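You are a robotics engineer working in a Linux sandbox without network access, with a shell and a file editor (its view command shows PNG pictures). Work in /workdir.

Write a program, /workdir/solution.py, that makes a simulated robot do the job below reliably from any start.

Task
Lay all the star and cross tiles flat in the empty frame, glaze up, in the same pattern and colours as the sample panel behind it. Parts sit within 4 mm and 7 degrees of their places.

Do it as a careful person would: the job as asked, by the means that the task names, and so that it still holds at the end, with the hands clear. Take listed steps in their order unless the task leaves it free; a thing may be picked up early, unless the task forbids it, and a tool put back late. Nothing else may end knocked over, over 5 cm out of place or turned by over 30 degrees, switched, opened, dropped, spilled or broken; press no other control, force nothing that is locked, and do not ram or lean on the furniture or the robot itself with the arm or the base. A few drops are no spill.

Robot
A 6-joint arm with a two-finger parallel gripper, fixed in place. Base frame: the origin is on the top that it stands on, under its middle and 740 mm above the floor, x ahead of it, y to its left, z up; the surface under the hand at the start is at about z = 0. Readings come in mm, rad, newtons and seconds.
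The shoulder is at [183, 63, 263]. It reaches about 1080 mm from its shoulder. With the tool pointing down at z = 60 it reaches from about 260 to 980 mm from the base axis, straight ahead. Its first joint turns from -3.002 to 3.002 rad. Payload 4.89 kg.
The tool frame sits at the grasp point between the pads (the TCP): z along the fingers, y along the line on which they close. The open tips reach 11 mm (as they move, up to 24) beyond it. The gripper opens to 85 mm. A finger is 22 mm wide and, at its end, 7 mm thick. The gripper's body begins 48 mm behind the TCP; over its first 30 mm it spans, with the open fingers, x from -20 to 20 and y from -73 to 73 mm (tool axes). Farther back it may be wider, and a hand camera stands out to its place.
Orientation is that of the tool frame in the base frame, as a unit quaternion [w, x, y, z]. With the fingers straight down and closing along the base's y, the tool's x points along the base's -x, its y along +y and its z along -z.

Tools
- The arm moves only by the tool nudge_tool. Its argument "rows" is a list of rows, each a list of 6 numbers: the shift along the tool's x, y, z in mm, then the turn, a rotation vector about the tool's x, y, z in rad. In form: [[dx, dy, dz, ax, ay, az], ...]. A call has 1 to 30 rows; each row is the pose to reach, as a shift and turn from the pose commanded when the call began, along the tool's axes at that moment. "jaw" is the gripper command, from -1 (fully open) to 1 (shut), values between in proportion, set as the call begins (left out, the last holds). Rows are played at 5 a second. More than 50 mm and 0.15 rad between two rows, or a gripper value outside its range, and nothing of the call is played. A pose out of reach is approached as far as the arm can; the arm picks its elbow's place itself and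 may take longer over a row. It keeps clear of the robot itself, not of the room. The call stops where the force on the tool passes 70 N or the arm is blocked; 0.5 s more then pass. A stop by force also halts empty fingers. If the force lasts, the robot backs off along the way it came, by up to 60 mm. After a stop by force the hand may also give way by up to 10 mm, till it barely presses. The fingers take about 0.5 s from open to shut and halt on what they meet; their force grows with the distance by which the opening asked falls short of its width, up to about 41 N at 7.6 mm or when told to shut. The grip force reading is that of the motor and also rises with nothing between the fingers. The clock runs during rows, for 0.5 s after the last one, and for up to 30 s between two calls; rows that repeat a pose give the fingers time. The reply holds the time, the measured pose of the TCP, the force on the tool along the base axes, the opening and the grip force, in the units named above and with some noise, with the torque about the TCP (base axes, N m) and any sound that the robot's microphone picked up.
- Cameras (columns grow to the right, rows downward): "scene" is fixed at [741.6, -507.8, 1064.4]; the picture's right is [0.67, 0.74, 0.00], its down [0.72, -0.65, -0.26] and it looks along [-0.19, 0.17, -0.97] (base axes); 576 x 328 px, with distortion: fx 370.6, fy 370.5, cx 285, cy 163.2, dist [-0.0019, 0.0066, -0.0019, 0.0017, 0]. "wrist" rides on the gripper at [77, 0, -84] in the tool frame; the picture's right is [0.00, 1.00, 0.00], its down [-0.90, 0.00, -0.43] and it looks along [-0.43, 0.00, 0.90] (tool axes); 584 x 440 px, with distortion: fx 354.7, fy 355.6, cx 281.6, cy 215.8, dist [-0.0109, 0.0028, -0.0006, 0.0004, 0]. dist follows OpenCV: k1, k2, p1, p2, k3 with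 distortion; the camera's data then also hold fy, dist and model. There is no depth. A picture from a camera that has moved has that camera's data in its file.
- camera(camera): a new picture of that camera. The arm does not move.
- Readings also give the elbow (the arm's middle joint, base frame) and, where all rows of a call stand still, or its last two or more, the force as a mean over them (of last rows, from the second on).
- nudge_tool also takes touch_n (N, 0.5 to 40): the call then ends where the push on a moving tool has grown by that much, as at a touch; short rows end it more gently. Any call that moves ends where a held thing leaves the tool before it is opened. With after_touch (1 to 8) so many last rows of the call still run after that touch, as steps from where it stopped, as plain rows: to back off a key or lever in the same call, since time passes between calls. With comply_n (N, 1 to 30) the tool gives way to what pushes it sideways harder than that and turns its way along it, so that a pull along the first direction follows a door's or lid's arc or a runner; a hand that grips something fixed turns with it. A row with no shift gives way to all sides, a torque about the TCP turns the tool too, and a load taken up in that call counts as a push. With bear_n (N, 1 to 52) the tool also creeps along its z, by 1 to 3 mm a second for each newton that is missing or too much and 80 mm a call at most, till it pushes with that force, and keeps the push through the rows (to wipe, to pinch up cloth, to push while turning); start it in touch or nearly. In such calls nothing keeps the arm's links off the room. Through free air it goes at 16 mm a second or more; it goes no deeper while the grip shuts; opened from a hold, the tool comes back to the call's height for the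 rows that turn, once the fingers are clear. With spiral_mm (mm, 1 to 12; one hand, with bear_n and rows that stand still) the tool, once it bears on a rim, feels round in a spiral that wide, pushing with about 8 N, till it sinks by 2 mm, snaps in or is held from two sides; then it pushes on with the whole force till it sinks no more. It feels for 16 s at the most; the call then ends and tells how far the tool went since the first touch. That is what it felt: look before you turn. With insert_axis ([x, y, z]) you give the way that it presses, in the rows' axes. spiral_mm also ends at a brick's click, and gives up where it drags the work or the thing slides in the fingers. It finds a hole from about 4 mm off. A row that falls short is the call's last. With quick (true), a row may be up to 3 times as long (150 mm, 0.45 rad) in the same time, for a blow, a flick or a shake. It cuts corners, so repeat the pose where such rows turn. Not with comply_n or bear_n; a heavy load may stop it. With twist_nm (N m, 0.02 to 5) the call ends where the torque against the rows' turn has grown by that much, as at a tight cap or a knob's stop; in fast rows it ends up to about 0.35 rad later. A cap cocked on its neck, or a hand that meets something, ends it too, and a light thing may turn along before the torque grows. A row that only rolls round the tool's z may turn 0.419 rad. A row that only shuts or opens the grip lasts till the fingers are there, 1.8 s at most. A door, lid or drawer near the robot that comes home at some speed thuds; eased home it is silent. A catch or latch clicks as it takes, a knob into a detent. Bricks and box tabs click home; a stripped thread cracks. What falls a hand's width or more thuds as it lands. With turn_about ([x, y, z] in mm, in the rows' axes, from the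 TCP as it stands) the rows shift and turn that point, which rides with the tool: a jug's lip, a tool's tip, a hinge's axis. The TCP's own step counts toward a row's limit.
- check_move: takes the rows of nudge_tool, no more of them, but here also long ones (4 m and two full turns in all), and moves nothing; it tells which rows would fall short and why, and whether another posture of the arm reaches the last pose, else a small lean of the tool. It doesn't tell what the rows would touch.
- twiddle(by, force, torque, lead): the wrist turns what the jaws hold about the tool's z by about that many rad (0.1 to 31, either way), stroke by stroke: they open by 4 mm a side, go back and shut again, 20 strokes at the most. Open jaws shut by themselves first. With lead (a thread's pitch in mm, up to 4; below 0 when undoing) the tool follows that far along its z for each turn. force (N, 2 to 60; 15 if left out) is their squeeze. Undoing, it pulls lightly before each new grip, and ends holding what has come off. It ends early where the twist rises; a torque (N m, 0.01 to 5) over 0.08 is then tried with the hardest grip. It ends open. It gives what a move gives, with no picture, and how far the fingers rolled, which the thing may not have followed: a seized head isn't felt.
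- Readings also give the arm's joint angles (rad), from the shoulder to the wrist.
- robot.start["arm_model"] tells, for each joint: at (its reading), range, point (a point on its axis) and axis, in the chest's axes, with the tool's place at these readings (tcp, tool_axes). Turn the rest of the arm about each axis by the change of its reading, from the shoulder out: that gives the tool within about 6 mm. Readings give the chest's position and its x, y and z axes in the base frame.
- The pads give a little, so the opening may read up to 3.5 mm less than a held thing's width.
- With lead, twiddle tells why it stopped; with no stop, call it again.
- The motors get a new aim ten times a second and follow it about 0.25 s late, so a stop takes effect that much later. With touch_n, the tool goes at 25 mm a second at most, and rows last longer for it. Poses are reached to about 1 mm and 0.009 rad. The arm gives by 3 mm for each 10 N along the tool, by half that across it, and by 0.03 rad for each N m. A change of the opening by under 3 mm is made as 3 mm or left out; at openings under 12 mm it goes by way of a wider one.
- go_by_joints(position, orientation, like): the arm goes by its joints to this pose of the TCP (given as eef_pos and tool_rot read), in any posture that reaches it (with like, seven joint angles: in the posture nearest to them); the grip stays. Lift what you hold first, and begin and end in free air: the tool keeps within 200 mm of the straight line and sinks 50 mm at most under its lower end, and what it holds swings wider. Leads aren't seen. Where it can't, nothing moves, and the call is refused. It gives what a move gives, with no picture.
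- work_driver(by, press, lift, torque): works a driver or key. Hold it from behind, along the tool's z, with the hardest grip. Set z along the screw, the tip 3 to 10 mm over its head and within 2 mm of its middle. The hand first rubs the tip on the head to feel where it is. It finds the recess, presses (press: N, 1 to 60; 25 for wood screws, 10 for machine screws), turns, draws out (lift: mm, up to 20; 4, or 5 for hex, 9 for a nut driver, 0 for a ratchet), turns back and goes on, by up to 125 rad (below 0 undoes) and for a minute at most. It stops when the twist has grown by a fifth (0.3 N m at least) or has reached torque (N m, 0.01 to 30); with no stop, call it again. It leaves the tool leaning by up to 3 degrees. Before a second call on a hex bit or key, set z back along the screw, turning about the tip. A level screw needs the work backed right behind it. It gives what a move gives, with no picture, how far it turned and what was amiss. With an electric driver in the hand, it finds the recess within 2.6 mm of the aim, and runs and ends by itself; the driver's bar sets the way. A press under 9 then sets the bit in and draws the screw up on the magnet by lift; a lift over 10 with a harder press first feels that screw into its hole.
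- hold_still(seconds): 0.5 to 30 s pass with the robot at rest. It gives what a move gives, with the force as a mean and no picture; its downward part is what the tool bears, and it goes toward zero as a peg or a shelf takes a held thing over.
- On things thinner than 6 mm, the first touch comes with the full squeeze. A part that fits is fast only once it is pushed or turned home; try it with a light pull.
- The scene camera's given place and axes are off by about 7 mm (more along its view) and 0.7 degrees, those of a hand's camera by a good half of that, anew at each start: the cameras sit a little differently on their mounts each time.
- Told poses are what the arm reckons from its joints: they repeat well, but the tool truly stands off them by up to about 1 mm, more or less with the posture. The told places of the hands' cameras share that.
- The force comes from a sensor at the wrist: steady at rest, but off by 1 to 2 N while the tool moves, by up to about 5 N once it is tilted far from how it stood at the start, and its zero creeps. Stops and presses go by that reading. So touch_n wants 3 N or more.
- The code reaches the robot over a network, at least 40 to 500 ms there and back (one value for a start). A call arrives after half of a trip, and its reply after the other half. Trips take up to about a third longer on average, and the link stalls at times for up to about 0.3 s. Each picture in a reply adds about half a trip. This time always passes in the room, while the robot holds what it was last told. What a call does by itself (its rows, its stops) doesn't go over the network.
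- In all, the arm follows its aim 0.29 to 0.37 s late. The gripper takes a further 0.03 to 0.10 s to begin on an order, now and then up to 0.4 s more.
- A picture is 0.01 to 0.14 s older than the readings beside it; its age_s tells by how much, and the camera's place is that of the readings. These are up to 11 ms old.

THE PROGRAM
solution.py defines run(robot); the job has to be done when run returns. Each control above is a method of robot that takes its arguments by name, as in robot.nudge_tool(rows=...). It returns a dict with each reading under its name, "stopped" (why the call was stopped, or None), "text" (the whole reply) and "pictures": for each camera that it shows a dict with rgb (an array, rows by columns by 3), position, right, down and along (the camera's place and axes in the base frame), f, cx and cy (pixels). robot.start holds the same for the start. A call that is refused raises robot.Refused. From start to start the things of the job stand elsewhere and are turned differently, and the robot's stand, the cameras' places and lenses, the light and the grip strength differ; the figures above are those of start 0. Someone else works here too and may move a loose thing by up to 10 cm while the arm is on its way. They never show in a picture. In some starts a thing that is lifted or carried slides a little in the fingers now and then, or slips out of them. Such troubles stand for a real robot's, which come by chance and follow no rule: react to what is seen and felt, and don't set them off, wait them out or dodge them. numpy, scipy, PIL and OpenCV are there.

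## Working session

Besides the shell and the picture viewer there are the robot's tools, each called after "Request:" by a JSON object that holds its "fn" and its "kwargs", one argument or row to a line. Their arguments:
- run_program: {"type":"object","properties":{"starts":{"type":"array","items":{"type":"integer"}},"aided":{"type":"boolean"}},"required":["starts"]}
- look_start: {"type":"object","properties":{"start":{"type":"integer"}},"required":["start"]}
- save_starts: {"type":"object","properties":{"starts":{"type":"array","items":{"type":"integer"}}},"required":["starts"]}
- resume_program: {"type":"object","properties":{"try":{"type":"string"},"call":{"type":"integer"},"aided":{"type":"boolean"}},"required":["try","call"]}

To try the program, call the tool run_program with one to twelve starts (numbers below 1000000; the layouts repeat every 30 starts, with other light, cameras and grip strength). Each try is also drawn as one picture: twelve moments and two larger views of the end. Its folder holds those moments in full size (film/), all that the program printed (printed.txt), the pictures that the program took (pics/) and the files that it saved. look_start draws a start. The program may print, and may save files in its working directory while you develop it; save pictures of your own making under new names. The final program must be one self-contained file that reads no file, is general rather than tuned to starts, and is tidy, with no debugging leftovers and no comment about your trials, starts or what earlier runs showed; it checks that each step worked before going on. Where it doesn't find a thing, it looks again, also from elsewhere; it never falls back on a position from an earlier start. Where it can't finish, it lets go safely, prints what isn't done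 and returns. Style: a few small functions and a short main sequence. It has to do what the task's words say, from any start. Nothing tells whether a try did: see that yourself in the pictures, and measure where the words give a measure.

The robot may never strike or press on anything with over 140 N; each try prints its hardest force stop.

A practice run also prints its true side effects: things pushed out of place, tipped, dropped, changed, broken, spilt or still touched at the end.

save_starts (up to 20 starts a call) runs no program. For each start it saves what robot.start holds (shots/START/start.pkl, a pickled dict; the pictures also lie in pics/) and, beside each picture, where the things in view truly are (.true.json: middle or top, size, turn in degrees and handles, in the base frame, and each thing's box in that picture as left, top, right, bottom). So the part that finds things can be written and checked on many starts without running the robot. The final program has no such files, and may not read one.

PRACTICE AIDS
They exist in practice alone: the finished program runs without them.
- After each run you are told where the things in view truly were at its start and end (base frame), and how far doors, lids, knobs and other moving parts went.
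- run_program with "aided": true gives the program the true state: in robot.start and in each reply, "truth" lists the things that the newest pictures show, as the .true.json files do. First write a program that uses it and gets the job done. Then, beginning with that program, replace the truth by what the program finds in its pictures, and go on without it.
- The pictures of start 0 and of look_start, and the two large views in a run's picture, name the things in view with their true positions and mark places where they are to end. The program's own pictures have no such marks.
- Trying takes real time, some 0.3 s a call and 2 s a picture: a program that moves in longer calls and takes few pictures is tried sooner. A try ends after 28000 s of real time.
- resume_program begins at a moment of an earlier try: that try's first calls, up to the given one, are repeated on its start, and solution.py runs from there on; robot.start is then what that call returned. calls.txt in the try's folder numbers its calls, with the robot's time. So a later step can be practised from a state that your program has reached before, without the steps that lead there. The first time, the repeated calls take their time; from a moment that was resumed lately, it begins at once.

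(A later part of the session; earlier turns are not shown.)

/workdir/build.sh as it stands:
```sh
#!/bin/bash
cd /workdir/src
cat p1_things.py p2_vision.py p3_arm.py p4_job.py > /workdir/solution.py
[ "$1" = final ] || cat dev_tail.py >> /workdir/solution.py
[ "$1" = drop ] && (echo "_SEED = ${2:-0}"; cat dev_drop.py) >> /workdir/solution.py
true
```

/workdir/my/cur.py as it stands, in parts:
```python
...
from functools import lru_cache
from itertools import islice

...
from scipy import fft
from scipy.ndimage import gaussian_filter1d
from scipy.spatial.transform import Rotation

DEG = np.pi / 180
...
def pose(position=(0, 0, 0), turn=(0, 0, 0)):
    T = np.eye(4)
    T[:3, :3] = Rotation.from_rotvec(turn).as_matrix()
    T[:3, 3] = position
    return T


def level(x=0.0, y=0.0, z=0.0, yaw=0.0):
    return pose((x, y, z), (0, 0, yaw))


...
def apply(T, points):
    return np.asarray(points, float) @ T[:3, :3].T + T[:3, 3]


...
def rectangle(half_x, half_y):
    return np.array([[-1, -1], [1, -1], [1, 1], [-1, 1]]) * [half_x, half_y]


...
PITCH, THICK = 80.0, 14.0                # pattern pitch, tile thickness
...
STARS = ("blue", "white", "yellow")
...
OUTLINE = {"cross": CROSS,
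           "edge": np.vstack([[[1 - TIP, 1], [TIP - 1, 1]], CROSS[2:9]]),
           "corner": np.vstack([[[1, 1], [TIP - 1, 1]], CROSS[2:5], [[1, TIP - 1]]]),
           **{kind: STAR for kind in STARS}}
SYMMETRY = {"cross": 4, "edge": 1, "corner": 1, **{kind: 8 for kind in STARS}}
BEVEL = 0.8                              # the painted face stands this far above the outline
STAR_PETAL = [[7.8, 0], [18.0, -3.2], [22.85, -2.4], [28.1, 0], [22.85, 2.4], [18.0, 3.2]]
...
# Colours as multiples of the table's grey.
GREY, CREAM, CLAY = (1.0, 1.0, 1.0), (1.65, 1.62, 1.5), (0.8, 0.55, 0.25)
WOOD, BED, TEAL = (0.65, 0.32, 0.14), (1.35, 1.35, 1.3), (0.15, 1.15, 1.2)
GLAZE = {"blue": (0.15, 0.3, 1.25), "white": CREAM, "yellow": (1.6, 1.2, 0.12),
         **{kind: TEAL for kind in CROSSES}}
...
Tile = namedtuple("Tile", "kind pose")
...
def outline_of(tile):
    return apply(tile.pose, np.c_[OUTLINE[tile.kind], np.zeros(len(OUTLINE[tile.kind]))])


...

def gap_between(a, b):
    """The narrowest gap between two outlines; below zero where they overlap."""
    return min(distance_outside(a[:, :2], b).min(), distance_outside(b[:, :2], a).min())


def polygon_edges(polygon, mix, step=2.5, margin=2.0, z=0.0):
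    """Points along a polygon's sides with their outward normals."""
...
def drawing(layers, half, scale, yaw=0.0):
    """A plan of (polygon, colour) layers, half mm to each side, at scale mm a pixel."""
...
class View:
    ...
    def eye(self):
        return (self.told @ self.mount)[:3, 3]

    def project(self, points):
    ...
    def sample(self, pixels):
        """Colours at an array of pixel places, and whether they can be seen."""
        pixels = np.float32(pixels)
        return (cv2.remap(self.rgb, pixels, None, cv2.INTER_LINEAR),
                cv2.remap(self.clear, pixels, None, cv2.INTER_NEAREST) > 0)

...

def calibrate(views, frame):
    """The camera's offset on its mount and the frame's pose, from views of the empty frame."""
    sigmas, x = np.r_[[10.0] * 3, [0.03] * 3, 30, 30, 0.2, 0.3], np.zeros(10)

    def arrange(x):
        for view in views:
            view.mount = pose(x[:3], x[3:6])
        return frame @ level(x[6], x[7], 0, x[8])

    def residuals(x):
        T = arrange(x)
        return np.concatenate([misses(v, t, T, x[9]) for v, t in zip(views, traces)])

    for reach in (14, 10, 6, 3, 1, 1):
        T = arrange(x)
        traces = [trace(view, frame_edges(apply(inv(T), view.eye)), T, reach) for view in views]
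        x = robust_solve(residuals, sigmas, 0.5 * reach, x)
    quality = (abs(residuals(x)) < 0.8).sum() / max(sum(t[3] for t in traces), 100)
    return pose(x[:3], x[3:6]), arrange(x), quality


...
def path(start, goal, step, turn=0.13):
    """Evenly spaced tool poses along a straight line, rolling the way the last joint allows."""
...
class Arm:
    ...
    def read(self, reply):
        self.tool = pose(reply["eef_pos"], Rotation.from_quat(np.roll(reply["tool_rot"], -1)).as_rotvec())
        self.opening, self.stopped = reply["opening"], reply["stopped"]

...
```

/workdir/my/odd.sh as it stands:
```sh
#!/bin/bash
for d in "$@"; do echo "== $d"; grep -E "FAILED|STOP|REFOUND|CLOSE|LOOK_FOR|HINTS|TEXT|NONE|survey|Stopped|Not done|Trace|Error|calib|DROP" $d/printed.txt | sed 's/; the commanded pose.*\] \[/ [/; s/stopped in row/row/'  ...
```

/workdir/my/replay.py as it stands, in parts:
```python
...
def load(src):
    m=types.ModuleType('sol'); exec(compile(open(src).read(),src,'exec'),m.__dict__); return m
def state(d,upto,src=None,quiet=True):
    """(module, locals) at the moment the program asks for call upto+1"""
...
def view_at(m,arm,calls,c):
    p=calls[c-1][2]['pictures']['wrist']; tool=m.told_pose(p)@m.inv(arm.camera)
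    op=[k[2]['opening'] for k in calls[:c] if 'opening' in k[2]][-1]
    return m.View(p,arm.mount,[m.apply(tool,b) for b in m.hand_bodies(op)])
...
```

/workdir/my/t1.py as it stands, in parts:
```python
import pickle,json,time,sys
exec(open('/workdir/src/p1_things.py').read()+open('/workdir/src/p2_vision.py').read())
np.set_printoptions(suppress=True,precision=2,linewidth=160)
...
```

```bash
cd /workdir && W=220 my/odd.sh runs/015_*; cat /tmp/t32.txt | cut -c1-900; sed -n '/^\[2[01][0-9]/,/^\[25[0-9]/p' runs/015_start8/printed.txt | cut -c1-200
```

```text
== runs/015_start10
[8 15s] calib [ 2.7  5.2 -6.   4.6  0.4  2.3] [524.2 209.9   0. ] 0.26 0.98 4
[20 40s] survey 18 {}
== runs/015_start11
[8 14s] calib [-2.5  1.   5.9 -5.1 -0.3 -4. ] [ 566.2 -184.8    0. ] 134.85 0.99 4
[23 44s] survey 18 {}
[198 333s] STOP row 10: the force on the tool changed by as much as was asked [-0.2, -0.1, 0.6] 51.7
[317 516s] STOP row 1: the force on the tool changed by as much as was asked [-0.7, -0.2, 1.7] 76.9
[328 533s] STOP row 6: the held thing left the tool [-0.2, 0.1, -0.1] 0.0
[329 535s]   LAY FAILED 13 0.0
[331 536s] LOOK_FOR [492.  -10.8  63.2] {'yellow': 1} -> {} ['yellow@[476.8  57.8  14. ] y24.5 s0.0']
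== runs/015_start37
[8 13s] calib [-5.1 -0.9  4.3 -2.   2.3 -1.8] [ 525.9 -247.8    0. ] 2.68 0.96 4
[21 43s] survey 18 {}
[171 287s] STOP row 1: the force on the tool changed by as much as was asked [0.5, -1.1, 0.1] 21.6
[261 426s] STOP row 1: the force on the tool changed by as much as was asked [-0.3, -0.6, 2.6] 77.2
== runs/015_start8
[8 15s] calib [ 2.3  2.4  4.1 -5.3  1.7 -2.4] [478.3 210.    0. ] -1.31 1.0 4
[24 50s] survey 18 {}
[99 176s] CLOSE corner@[600.7 284.9  30. ] y175.5 s0.0 -> None
[99 176s] pick corner@[600.7 284.9  30. ] y175.5 s0.0 FAILED
[107 193s] pick edge@[700.8 244.9  14. ] y9.8 s0.0 FAILED
[109 194s] CLOSE edge@[700.8 244.1  14. ] y9.9 s0.0 -> None
[109 194s] pick edge@[700.8 244.1  14. ] y9.9 s0.0 FAILED
[111 197s] LOOK_FOR [698.2 259.3  14. ] {'edge': 1} -> {} ['edge@[679.5 321.4  14. ] y1.1 s0.0', 'edge@[799.  292.1  14. ] y-17.2 s0.0', 'edge@[840.8 214.1  14. ] y2.5 s0.0', 'edge@[694.  168.3  14. ] y17.3 s0.0']
[166 282s] STOP row 5: the held thing left the tool [-0.2, 0.5, -0.1] 0.0
[167 283s]   LAY FAILED 8 0.0
[171 287s] LOOK_FOR [754.9 309.   68.6] {'edge': 1} -> {} ['edge@[816.6 427.2  14. ] y-22.9 s0.0', 'edge@[840.8 214.1  14. ] y2.5 s0.0', 'edge@[770.7 280.4  28.3] y-36.1 s41.1']
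[173 290s] CLOSE edge@[770.7 280.4  28.3] y-36.1 s41.1 -> None
[173 290s] pick edge@[770.7 280.4  28.3] y-36.1 s41.1 FAILED
[177 294s] LOOK_FOR [780.  288.6  19.1] {'edge': 1} -> {} ['edge@[816.6 427.2  14. ] y-22.9 s0.0', 'edge@[840.9 214.   14. ] y2.4 s0.0', 'edge@[773.8 277.   30.1] y-29.5 s36.9']
[179 296s] CLOSE edge@[773.8 277.   30.1] y-29.5 s36.9 -> None
[179 296s] pick edge@[773.8 277.   30.1] y-29.5 s36.9 FAILED
[183 301s] LOOK_FOR [780.  287.7  20.8] {'edge': 1} -> {} ['edge@[816.6 427.2  14. ] y-22.9 s0.0', 'edge@[840.9 214.   14. ] y2.5 s0.0', 'edge@[775.1 279.5  23.3] y-29.5 s35.2']
[244 412s] CLOSE edge@[775.1 279.5  23.3] y-29.5 s35.2 -> None
[244 412s] pick edge@[775.1 279.5  23.3] y-29.5 s35.2 FAILED
[248 415s] LOOK_FOR [781.5 290.4  14.4] {'edge': 1} -> {} ['edge@[775.7 280.3  38. ] y-29.0 s58.6']
[361 594s] CLOSE edge@[775.7 280.3  38. ] y-29.0 s58.6 -> edge@[779.9 287.9  56.4] y-29.0 s85.9
[361 594s] pick edge@[775.7 280.3  38. ] y-29.0 s58.6 FAILED
[363 596s] CLOSE edge@[779.9 287.9  56.4] y-29.0 s85.9 -> None
[363 596s] pick edge@[779.9 287.9  56.4] y-29.0 s85.9 FAILED
[367 599s] LOOK_FOR [780.6 288.8  41. ] {'edge': 1} -> {} ['edge@[775.4 279.3  23.4] y-29.1 s35.5']
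Not done: tiles not in place: edge
runs/014_start13 1 120 edge[405.6 978. ]f[447.1 130.8]n0
runs/014_start19 0 120 
runs/014_start5 2 120 edge[ 322.3 1024.8]f[423.3 226. ]n0 edge[443.4 945.7]f[452.9  84.4]n0
runs/014_start7 0 120 
runs/010_start6 3 120 edge[ 251.4 1019.8]f[391.3 276.3]n0 edge[ 217.5 1025.1]f[373.9 305.9]n0 edge[ 227.2 1015.6]f[372.7 292.3]n0
runs/010_start12 0 120 
runs/010_start17 1 120 edge[641.6 -24.3]f[106. 236.]n0
runs/011_start3 1 120 corner[367.7 309. ]f[-154.5   90.7]n0
runs/011_start9 6 120 edge[ 217.6 1048.4]f[364.6 317.1]n0 edge[ 289.3 1014.9]f[391.5 242.7]n0 edge[ 173.2 1035.4]f[324.  339.4]n0 edge[ 162.  1023.1]f[307.4 338.7]n0 edge[ 278.7 1010.8]f[381.1 247.3]n0 edge[ 180.3 1054.9]f[342.9 348.1]n0
[205 344s] pick corner@[599.8 284.7  30. ] y176.0 s0.0 cost 12.4 w 9.7 got 9.6 tilt 0 direct True
[207 345s]   held [-0.4  0.   0.   0.  -0.   0.7] 9.6
[213 355s]   -> 2 ok 2:0.8/0.5
[219 365s] pick edge@[840.9 214.   14. ] y2.5 s0.0 cost 0.0 w 21.4 got 21.2 tilt 0 direct True
[222 372s]   held [-0.1 -0.2  0.   0.   0.   0.3] 21.2
[228 382s]   -> 8 ok 8:0.7/1.1
[234 394s] pick edge@[816.6 427.2  14. ] y-22.9 s0.0 cost 0.0 w 21.4 got 21.6 tilt 0 direct True
[236 399s]   held [-0.2 -0.1  0.   0.  -0.   0.9] 21.6
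[242 409s]   -> 7 ok 7:0.1/0.0
[244 412s] CLOSE edge@[775.1 279.5  23.3] y-29.5 s35.2 -> None
[244 412s] pick edge@[775.1 279.5  23.3] y-29.5 s35.2 FAILED
[248 415s] LOOK_FOR [781.5 290.4  14.4] {'edge': 1} -> {} ['edge@[775.7 280.3  38. ] y-29.0 s58.6']
[248 415s]   -> 6 OPEN 
[255 428s] pick yellow@[344.   31.2  14. ] y1.1 s0.0 cost 3.5 w 77.2 got 77.2 tilt 0 direct True
```

View /workdir/runs/015_start8/film.png

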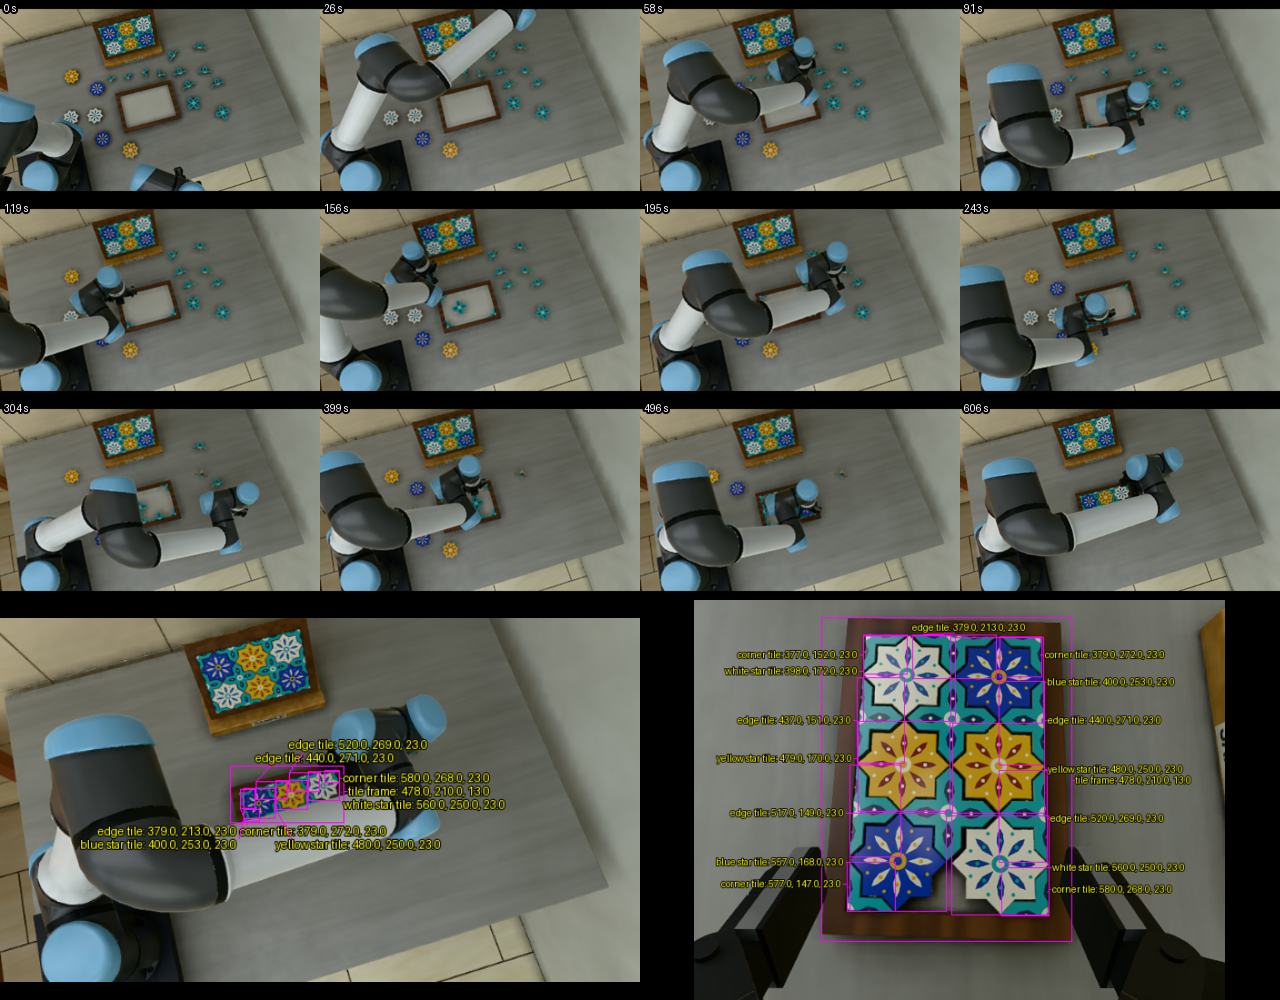

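```bash
cd /workdir && cat > my/t33.py <<'EOF'
import sys,numpy as np,cv2
sys.path.insert(0,'my'); import replay
np.set_printoptions(suppress=True,precision=1,linewidth=220)
d='runs/015_start8'
m,L=replay.state(d,368)
calls=L['calls']; arm=L['arm']; b=L['bench']
for i in range(158,168):
    n,k,o=calls[i]; print(i+1,n,o.get('eef_pos'),o.get('opening'),o.get('stopped'), len(k.get('rows',[])))
ims=[]
for c in [i+1 for i in list(range(166,184))+list(range(243,249))+list(range(358,368)) if calls[i][0]=='camera']:
    v=replay.view_at(m,arm,calls,c); u,w=v.project(np.array([[779,288,15.]]))[0].astype(int)
    s=int(55*355/m.norm(v.eye-[779,288,15])); im=cv2.copyMakeBorder(v.picture['rgb'][:,:,::-1],300,300,300,300,0)[w+300-s:w+300+s,u+300-s:u+300+s]
    im=cv2.resize(im,(300,300),interpolation=cv2.INTER_CUBIC); cv2.putText(im,str(c),(5,20),0,.6,(0,255,255),1); ims.append(im)
while len(ims)%4: ims.append(ims[0]*0)
cv2.imwrite('my/o.png',np.vstack([np.hstack(ims[i:i+4]) for i in range(0,len(ims),4)]))
EOF
python3 my/t33.py
```

```text
159 camera None None None 0
160 nudge_tool [806.2, 315.5, 80.4] 85.2 None 8
161 camera None None None 0
162 check_move None None None 2
163 nudge_tool [805.8, 315.1, 49.7] 34.0 None 5
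164 nudge_tool [806.0, 315.4, 28.9] 34.0 None 12
165 nudge_tool [805.9, 315.4, 28.9] 21.6 None 3
166 nudge_tool [754.9, 309.0, 68.5] 0.0 stopped in row 5: the held thing left the tool; the commanded pose is now the measured one 23
167 hold_still [754.9, 309.0, 68.6] 0.0 None 0
168 nudge_tool [757.3, 348.8, 172.9] 85.2 None 8
```

View /workdir/my/o.png

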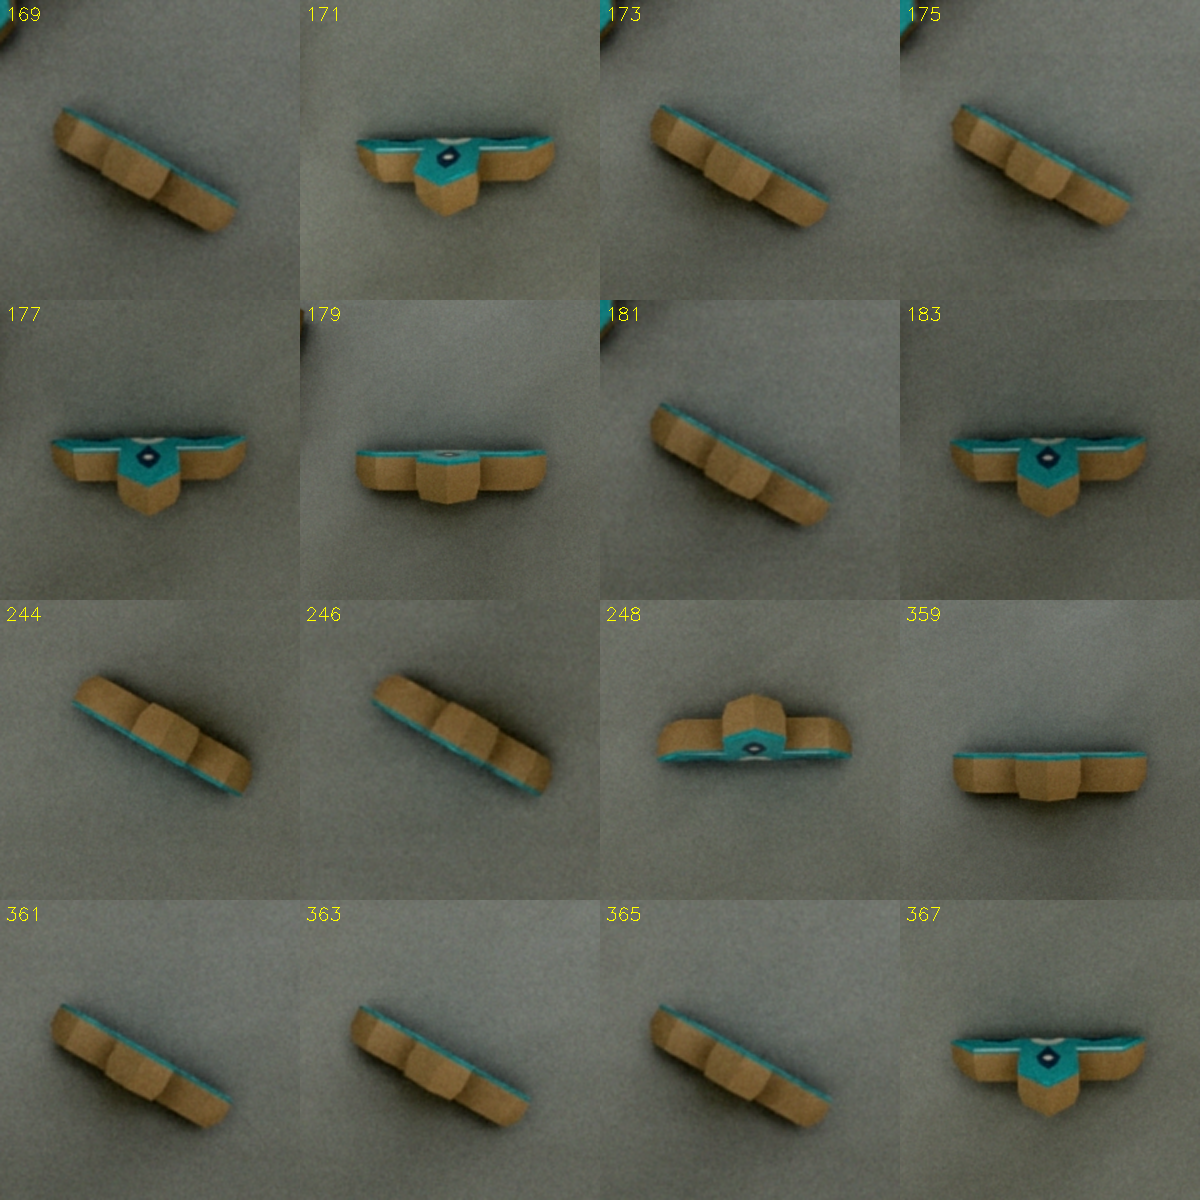

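```bash
cd /workdir && for d in runs/00[789]* runs/01[0145]*; do grep -B2 -A3 "left the tool" $d/printed.txt | grep -E "pick|STOP|LOOK_FOR" | sed "s/stopped in //; s/: the held thing left the tool; the commanded pose is now the measured one//; s#^#$(basename $d) #" | cut -c1-210; done; cat > my/t34.py <<'EOF'
import sys,numpy as np,cv2,re
sys.path.insert(0,'my'); import replay
np.set_printoptions(suppress=True,precision=2,linewidth=220)
for d in sys.argv[1:]:
    n=int(re.search(r'\[(\d+) \d+s\] survey',open(d+'/printed.txt').read()).group(1))
    m,L=replay.state(d,n); calls=L['calls']; arm=L['arm']; b=L['bench']
    clay=[];rim=[];rimside=[]
    for c in [i+1 for i in range(n) if calls[i][0]=='camera' and 'wrist' in calls[i][2]['pictures']]:
        v=replay.view_at(m,arm,calls,c)
        for t in b.tiles:
            e=m.polygon_edges(m.OUTLINE[t.kind],(0,0,0),z=-7); P=m.apply(t.pose,e.points); N=e.normals@t.pose[:3,:3].T
            r=v.eye-P; dist=m.norm(r,axis=1); ok=((r*N).sum(1)/dist>0.5)&(dist<450)&(m.norm(e.points[:,:2],axis=1)>30 if t.kind!='edge' else e.points[:,1]<1.1)
            if ok.any(): col,s=v.sample(v.project(P[ok])[None]); clay+=list(col[s])
        P=m.apply(b.frame,m.polygon_edges(m.rectangle(129.5,89.5),(0,0,0),z=25).points); col,s=v.sample(v.project(P)[None]); rim+=list(col[s])
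        e=m.polygon_edges(m.OUTSIDE,(0,0,0),z=13); P=m.apply(b.frame,e.points); r=v.eye-P; ok=(r*(e.normals@b.frame[:3,:3].T)).sum(1)/m.norm(r,axis=1)>.3
        if ok.any(): col,s=v.sample(v.project(P[ok])[None]); rimside+=list(col[s])
    out=d[5:]
    for nm,a in (('clay',clay),('rim',rim),('side',rimside)):
        a=np.array(a); h=(a[:,1]-a[:,2])/np.maximum(a[:,0]-a[:,2],1e-3); s=(a[:,0]-a[:,2])/a[:,0]
        out+=f" | {nm} r{np.median(a[:,0]):.2f} h{np.percentile(h,[10,50,90])} s{np.percentile(s,[10,50,90])}"
    print(out)
EOF
python3 my/t34.py runs/014_* runs/015_*
```

```text
007_start2 [300 484s] pick white@[ 301.  -191.7   14. ] y5.8 s0.0 cost 0.0 w 68.2 got 68.0 tilt 0 direct True
007_start2 [301 486s] STOP row 6 [269.0, -340.2, 64.9] [0.6, 0.2, 0.4] 4.4
007_start2 [304 489s] LOOK_FOR [ 274.1 -326.2   64.9] {'white': 1} -> {} ['white@[ 281.9 -264.9   14. ] y0.1 s0.0']
007_start2 [326 520s] pick blue@[ 189.8 -160.8   14. ] y32.3 s0.0 cost 19.7 w 68.2 got 71.1 tilt 38 direct False
007_start2 [327 521s] STOP row 5 [264.9, -236.7, 62.8] [1.0, -1.8, 1.2] 0.0
007_start2 [329 523s] LOOK_FOR [ 264.9 -236.7   62.8] {'blue': 1} -> {} ['blue@[ 203.5 -163.4   14. ] y20.1 s0.0']
007_start2 [448 693s] STOP row 7 [237.9, -535.1, 66.2] [0.4, -0.2, 0.0] 0.0
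007_start2 [450 695s] LOOK_FOR [ 237.9 -535.1   66.2] {'yellow': 1} -> {} []
007_start9 [242 367s] pick edge@[364.  859.4  14. ] y37.1 s0.0 cost 16.9 w 21.4 got 21.4 tilt 18 direct False
007_start9 [243 369s] STOP row 4 [302.5, 786.5, 68.8] [0.4, -0.2, 0.3] 0.0
007_start9 [251 378s] LOOK_FOR [302.5 786.5  68.8] {'edge': 1, 'blue': 1} -> {'blue': 1} ['edge@[310.1 800.1  14. ] y36.0 s0.0']
010_start17 [187 342s] pick edge@[ 891.5 -138.9   14. ] y1.4 s0.0 cost 0.0 w 21.4 got 21.7 tilt 0 direct True
010_start17 [188 344s] STOP row 5 [842.5, -127.6, 69.0] [-0.4, 1.2, -0.3] 0.0
010_start17 [191 348s] LOOK_FOR [ 842.6 -127.5   69.1] {'edge': 1} -> {} ['edge@[900.  -68.8  14. ] y-14.0 s0.0', 'edge@[ 871.2 -133.3   14. ] y-14.9 s0.0']
010_start17 [263 473s] pick blue@[313.6 -48.9  14. ] y8.7 s0.0 cost 17.3 w 68.2 got 69.2 tilt 10 direct False
010_start17 [264 475s] STOP row 6 [327.2, -212.2, 60.3] [-0.2, 1.2, 0.6] 0.0
010_start17 [267 478s] LOOK_FOR [ 327.2 -212.2   60.2] {'blue': 1} -> {} ['white@[ 207.6 -186.8   14. ] y-2.7 s0.0', 'blue@[ 345.1 -121.4   14. ] y31.1 s0.0']
010_start9 [259 422s] pick yellow@[103.1 356.6  14. ] y37.6 s0.0 cost 0.0 w 68.2 got 67.9 tilt 0 direct True
010_start9 [260 424s] STOP row 8 [156.5, 594.6, 65.9] [-0.5, 0.9, 0.5] 0.0
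010_start9 [263 427s] LOOK_FOR [156.6 594.6  65.8] {'yellow': 1} -> {} ['yellow@[146.5 568.   44.8] y-2.9 s0.4']
014_start13 [286 485s] pick white@[-74.  356.6  14. ] y12.9 s0.0 cost 0.0 w 77.2 got 77.1 tilt 0 direct True
014_start13 [287 487s] STOP row 4 [20.4, 405.1, 61.9] [0.4, -0.5, -0.5] 0.0
014_start13 [294 495s] LOOK_FOR [ 20.3 405.   61.8] {'white': 1} -> {} ['white@[-63.2 362.1  14. ] y12.2 s0.0']
014_start7 [201 355s] pick edge@[769.5  66.5  14. ] y-8.0 s0.0 cost 4.2 w 21.4 got 21.4 tilt 0 direct True
014_start7 [202 358s] STOP row 10 [738.2, 13.7, 69.5] [-0.3, 0.5, -0.9] 0.0
014_start7 [205 361s] LOOK_FOR [738.2  13.7  69.4] {'edge': 1} -> {} ['edge@[740.1  20.8  14. ] y-56.8 s0.0']
014_start7 [227 399s] pick yellow@[ 317.1 -320.    14. ] y27.0 s0.0 cost 0.0 w 77.2 got 77.2 tilt 0 direct True
014_start7 [228 400s] STOP row 4 [410.6, -268.0, 61.8] [-0.8, 0.1, -0.4] 0.0
014_start7 [231 404s] LOOK_FOR [ 410.6 -268.2   61.8] {'yellow': 1} -> {} ['white@[ 305.6 -200.8   14. ] y36.9 s0.0', 'yellow@[ 328.7 -307.8   14. ] y27.4 s0.0']
015_start11 [327 532s] pick yellow@[453.1 172.5  14. ] y23.8 s0.0 cost 0.0 w 77.2 got 77.2 tilt 0 direct True
015_start11 [328 533s] STOP row 6 [492.0, -11.0, 63.3] [-0.2, 0.1, -0.1] 0.0
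015_start11 [331 536s] LOOK_FOR [492.  -10.8  63.2] {'yellow': 1} -> {} ['yellow@[476.8  57.8  14. ] y24.5 s0.0']
015_start8 [165 280s] pick edge@[799.  292.1  14. ] y-17.2 s0.0 cost 0.0 w 21.4 got 21.6 tilt 0 direct True
015_start8 [166 282s] STOP row 5 [754.9, 309.0, 68.5] [-0.2, 0.5, -0.1] 0.0
015_start8 [171 287s] LOOK_FOR [754.9 309.   68.6] {'edge': 1} -> {} ['edge@[816.6 427.2  14. ] y-22.9 s0.0', 'edge@[840.8 214.1  14. ] y2.5 s0.0', 'edge@[770.7 280.4  28.3] y-36.1 s41.1']
014_start13 | clay r0.39 h[0.6 0.6 0.7] s[0.7 0.9 1. ] | rim r0.55 h[0.3 0.5 0.5] s[0.4 0.7 0.9] | side r0.31 h[0.4 0.5 0.6] s[0.8 0.9 1. ]
014_start19 | clay r0.49 h[0.6 0.6 0.6] s[0.5 0.7 0.9] | rim r0.57 h[0.1 0.4 0.5] s[0.2 0.6 0.7] | side r0.33 h[0.4 0.4 0.5] s[0.7 0.8 0.9]
014_start5 | clay r0.45 h[0.6 0.6 0.7] s[0.5 0.7 0.9] | rim r0.56 h[0.2 0.4 0.5] s[0.3 0.6 0.8] | side r0.29 h[0.5 0.5 0.6] s[0.8 0.9 1. ]
014_start7 | clay r0.47 h[0.6 0.6 0.6] s[0.6 0.8 0.9] | rim r0.59 h[-0.   0.4  0.5] s[0.2 0.6 0.8] | side r0.30 h[0.4 0.5 0.5] s[0.8 0.9 1. ]
015_start10 | clay r0.44 h[0.6 0.6 0.7] s[0.6 0.8 0.9] | rim r0.56 h[0.2 0.5 0.5] s[0.3 0.7 0.8] | side r0.34 h[0.5 0.5 0.5] s[0.8 0.9 1. ]
015_start11 | clay r0.53 h[0.6 0.6 0.7] s[0.5 0.7 0.9] | rim r0.55 h[0.2 0.4 0.5] s[0.3 0.7 0.8] | side r0.35 h[0.4 0.5 0.5] s[0.7 0.8 0.9]
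015_start37 | clay r0.48 h[0.6 0.6 0.7] s[0.7 0.9 1. ] | rim r0.62 h[0.2 0.5 0.5] s[0.3 0.7 0.9] | side r0.32 h[0.5 0.5 0.6] s[0.9 0.9 1. ]
015_start8 | clay r0.49 h[0.6 0.6 0.7] s[0.6 0.8 0.9] | rim r0.56 h[0.2 0.5 0.5] s[0.3 0.7 0.9] | side r0.35 h[0.5 0.5 0.6] s[0.7 0.8 1. ]
```

```bash
cd /workdir && cp -r src src_v4 && python3 - <<'EOF'
p='src/p1_things.py'; s=open(p).read()
s=s.replace("from scipy.ndimage import gaussian_filter1d\n","from scipy.ndimage import gaussian_filter1d\nfrom scipy.optimize import minimize\n")
s=s.replace("GREY, CREAM, CLAY = (1.0, 1.0, 1.0), (1.65, 1.62, 1.5), (0.8, 0.55, 0.25)","GREY, CREAM, CLAY = (1.0, 1.0, 1.0), (1.65, 1.62, 1.5), (0.55, 0.39, 0.14)")
s=s.replace('''BEVEL = 0.8 ''','''SIDES = {"cross": [45], "edge": [-90, 45, 135], "corner": [-90, 180, 45],    # those that it can stand on
         **{kind: [22.5] for kind in STARS}}
BEVEL = 0.8 ''')
s=s.replace('''def gap_between(a, b):''','''def body_of(tile):
    return np.vstack([outline_of(tile), outline_of(tile) - THICK * tile.pose[:3, 2]])


def faces_of(tile, upper=0.0, lower=THICK):
    """The faces of the slice of a tile between two depths under its glaze."""
    a, b = (outline_of(tile) - depth * tile.pose[:3, 2] for depth in (upper, lower))
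    return [a, b, *np.stack([a, np.roll(a, 1, 0), np.roll(b, 1, 0), b], 1)]


def fallen(tile):
    """Whether a tile stands on a side or lies on its face."""
    return tile.pose[2, 2] < 0.5


def resting(kind, tip=0, side=0):
    """A tile on the ground over the origin, tipped by so many degrees toward one of its sides."""
    turn = pose(turn=(0, tip * DEG, 0)) @ level(yaw=-side * DEG)
    body = body_of(Tile(kind, turn))
    return Tile(kind, level(*-body.mean(0)[:2], -body[:, 2].min()) @ turn)


def gap_between(a, b):''')
open(p,'w').write(s)

p='src/p2_vision.py'; s=open(p).read()
s=s.replace('''def calibrate(views, frame):''','''def hues(colours):
    """Colours without their brightness."""
    return colours / np.maximum(colours.sum(-1, keepdims=True), 0.2)


def clay_coloured(colours):
    red, green, blue = np.moveaxis(colours, -1, 0)
    return (blue < 0.6 * red) & (abs(green - blue - 0.67 * (red - blue)) < 0.13 * (red - blue))


def portrait(tile, eye, plane, half, scale):
    """The hues of a tile on a grey ground, as a plan of a level plane shows them from eye."""
    layers = [(rectangle(2 * half, 2 * half), GREY)]
    slices = [(2, THICK, CLAY), (0, 2, GLAZE[tile.kind])]
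    for upper, lower, colour in slices[::1 if apply(inv(tile.pose), eye)[2] > 0 else -1]:
        for face in faces_of(tile, upper, lower):
            layers.append(((eye + (face - eye) * (plane[2, 3] - eye[2]) / (face[:, 2:] - eye[2]) - plane[:3, 3])[:, :2], colour))
    return hues(drawing(layers, half, scale))


def spot_fallen(view, centre, half, kinds):
    """Yields (likeness, tile) for the fallen tile that best explains each patch of bare clay."""
    ground = level(*centre[:2], 20)
    clay = cv2.morphologyEx(np.uint8(clay_coloured(view.plan(ground, half, 2)[0])), cv2.MORPH_OPEN, np.ones((3, 3)))
    _, _, patches, middles = cv2.connectedComponentsWithStats(cv2.dilate(clay, np.ones((3, 3))))
    rests = [resting(kind, *way) for kind in kinds for way in [(180, 0)] + [(90, side) for side in SIDES[kind]]]
    for middle in middles[1:][(patches[1:, 4] > 60) & (patches[1:, 4] < 2000)][:5]:
        plane = ground @ level(*2 * (middle - len(clay) // 2))
        plan, options = hues(view.plan(plane, 76, 2)[0]), []
        for (kind, rest), yaw in product(rests, np.arange(0, 360, 15) * DEG):
            T = level(*plane[:2, 3], 5, yaw) @ rest
            _, score, _, at = cv2.minMaxLoc(cv2.matchTemplate(
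                plan, portrait(Tile(kind, T), view.eye, plane, 50, 2), cv2.TM_CCOEFF_NORMED))
            options.append((score, Tile(kind, level(*2 * np.array(at) - 26) @ T)))
        yield max(options, key=lambda option: option[0])


def fit_fallen(views, tile):
    """Moves a fallen tile till it looks most like the views.  Returns (likeness, tile)."""
    plane = level(*body_of(tile).mean(0))
    plans = [hues(view.plan(plane, 54, 1.5)[0]) for view in views]

    def moved(x):
        return Tile(tile.kind, plane @ pose(x[:3], x[3:] / 25) @ inv(plane) @ tile.pose)

    def likeness(x):
        return np.mean([cv2.matchTemplate(plan, portrait(moved(x), view.eye, plane, 54, 1.5), cv2.TM_CCOEFF_NORMED)
                        for view, plan in zip(views, plans)])

    x = np.zeros(6)
    for step in (5, 2):
        x = minimize(lambda x: 2e-3 * norm(x[3:5]) - likeness(x), x, method="Nelder-Mead",
                     options={"initial_simplex": x + step * np.eye(7, 6), "maxfev": 150}).x
    return likeness(x), moved(x)


def calibrate(views, frame):''')
open(p,'w').write(s)
p='src/p1_things.py'; s=open(p).read()
s=s.replace("from itertools import islice","from itertools import islice, product")
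open(p,'w').write(s)
EOF
./build.sh final && cp solution.py my/cur.py && cat > my/t35.py <<'EOF'
import sys,numpy as np,cv2,time
sys.path.insert(0,'my'); import replay
np.set_printoptions(suppress=True,precision=1,linewidth=220)
m0,L=replay.state('runs/015_start8',368); calls=L['calls']; arm=L['arm']
m=replay.load('my/cur.py')
def d(t): return f"{t.kind} mid{m.body_of(t).mean(0)} low {m.body_of(t)[:,2].min():.1f} n{t.pose[:3,2]*10} y{t.pose[:3,1]*10}"
V={}
for c in (169,171,173,175,177,179,181,183,244,248,359):
    v=V[c]=replay.view_at(m,arm,calls,c); t0=time.time()
    r=sorted(m.spot_fallen(v,np.array([760,300,14]),220,['edge']),key=lambda o:-o[0])
    print(c,round(time.time()-t0,2),[f"{s:.2f} {d(t)}" for s,t in r[:1]],[round(s,2) for s,t in r[1:]])
    if c==169: first=r[0][1]
for pair in ((169,171),(177,179),(171,248),(244,359)):
    t0=time.time(); s,t=m.fit_fallen([V[c] for c in pair],first); print(pair,round(time.time()-t0,2),round(s,2),d(t))
EOF
python3 my/t35.py
```

```text
169 0.23 ['0.82 edge mid[781.8 295.7  19.5] low 5.0 n[-5.  -8.7  0. ] y[ 0.  0. 10.]'] []
171 0.42 ['0.77 edge mid[622.6 465.9  21.4] low 5.0 n[-7.1  7.1  0. ] y[ 5.   5.  -7.1]'] [0.6]
173 0.41 ['0.80 edge mid[780.8 295.9  19.5] low 5.0 n[-5.  -8.7  0. ] y[ 0.  0. 10.]'] [0.54]
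175 0.22 ['0.81 edge mid[781.5 294.9  19.5] low 5.0 n[-5.  -8.7  0. ] y[ 0.  0. 10.]'] []
177 0.64 ['0.86 edge mid[781.8 293.   19.5] low 5.0 n[-5.  -8.7  0. ] y[ 0.  0. 10.]'] [0.6, 0.58]
179 0.22 ['0.83 edge mid[782.1 294.2  19.5] low 5.0 n[-5.  -8.7  0. ] y[ 0.  0. 10.]'] []
181 0.22 ['0.81 edge mid[783.9 293.7  19.5] low 5.0 n[-5.  -8.7  0. ] y[ 0.  0. 10.]'] []
183 0.62 ['0.87 edge mid[782.4 292.8  19.5] low 5.0 n[-5.  -8.7  0. ] y[ 0.  0. 10.]'] [0.6, 0.54]
244 0.21 ['0.88 edge mid[792.1 289.5  21.4] low 5.0 n[-5.  -8.7  0. ] y[ 6.1 -3.5 -7.1]'] []
248 0.22 ['0.90 edge mid[782.2 293.6  19.5] low 5.0 n[-5.  -8.7  0. ] y[ 0.  0. 10.]'] []
359 0.22 ['0.85 edge mid[782.9 294.4  19.5] low 5.0 n[-5.  -8.7  0. ] y[ 0.  0. 10.]'] []
(169, 171) 1.35 0.83 edge mid[783.7 294.1  14.4] low -0.3 n[-4.8 -8.8 -0. ] y[ 0. -0. 10.]
(177, 179) 1.29 0.85 edge mid[783.5 293.9  14.8] low 0.1 n[-4.8 -8.8 -0.1] y[ 0.  -0.1 10. ]
(171, 248) 1.31 0.92 edge mid[783.2 293.7  15.6] low 0.9 n[-4.8 -8.8 -0. ] y[ 0. -0. 10.]
(244, 359) 1.34 0.87 edge mid[782.  295.2  22.2] low 7.1 n[-4.8 -8.8 -0.1] y[-0.2 -0.  10. ]
```

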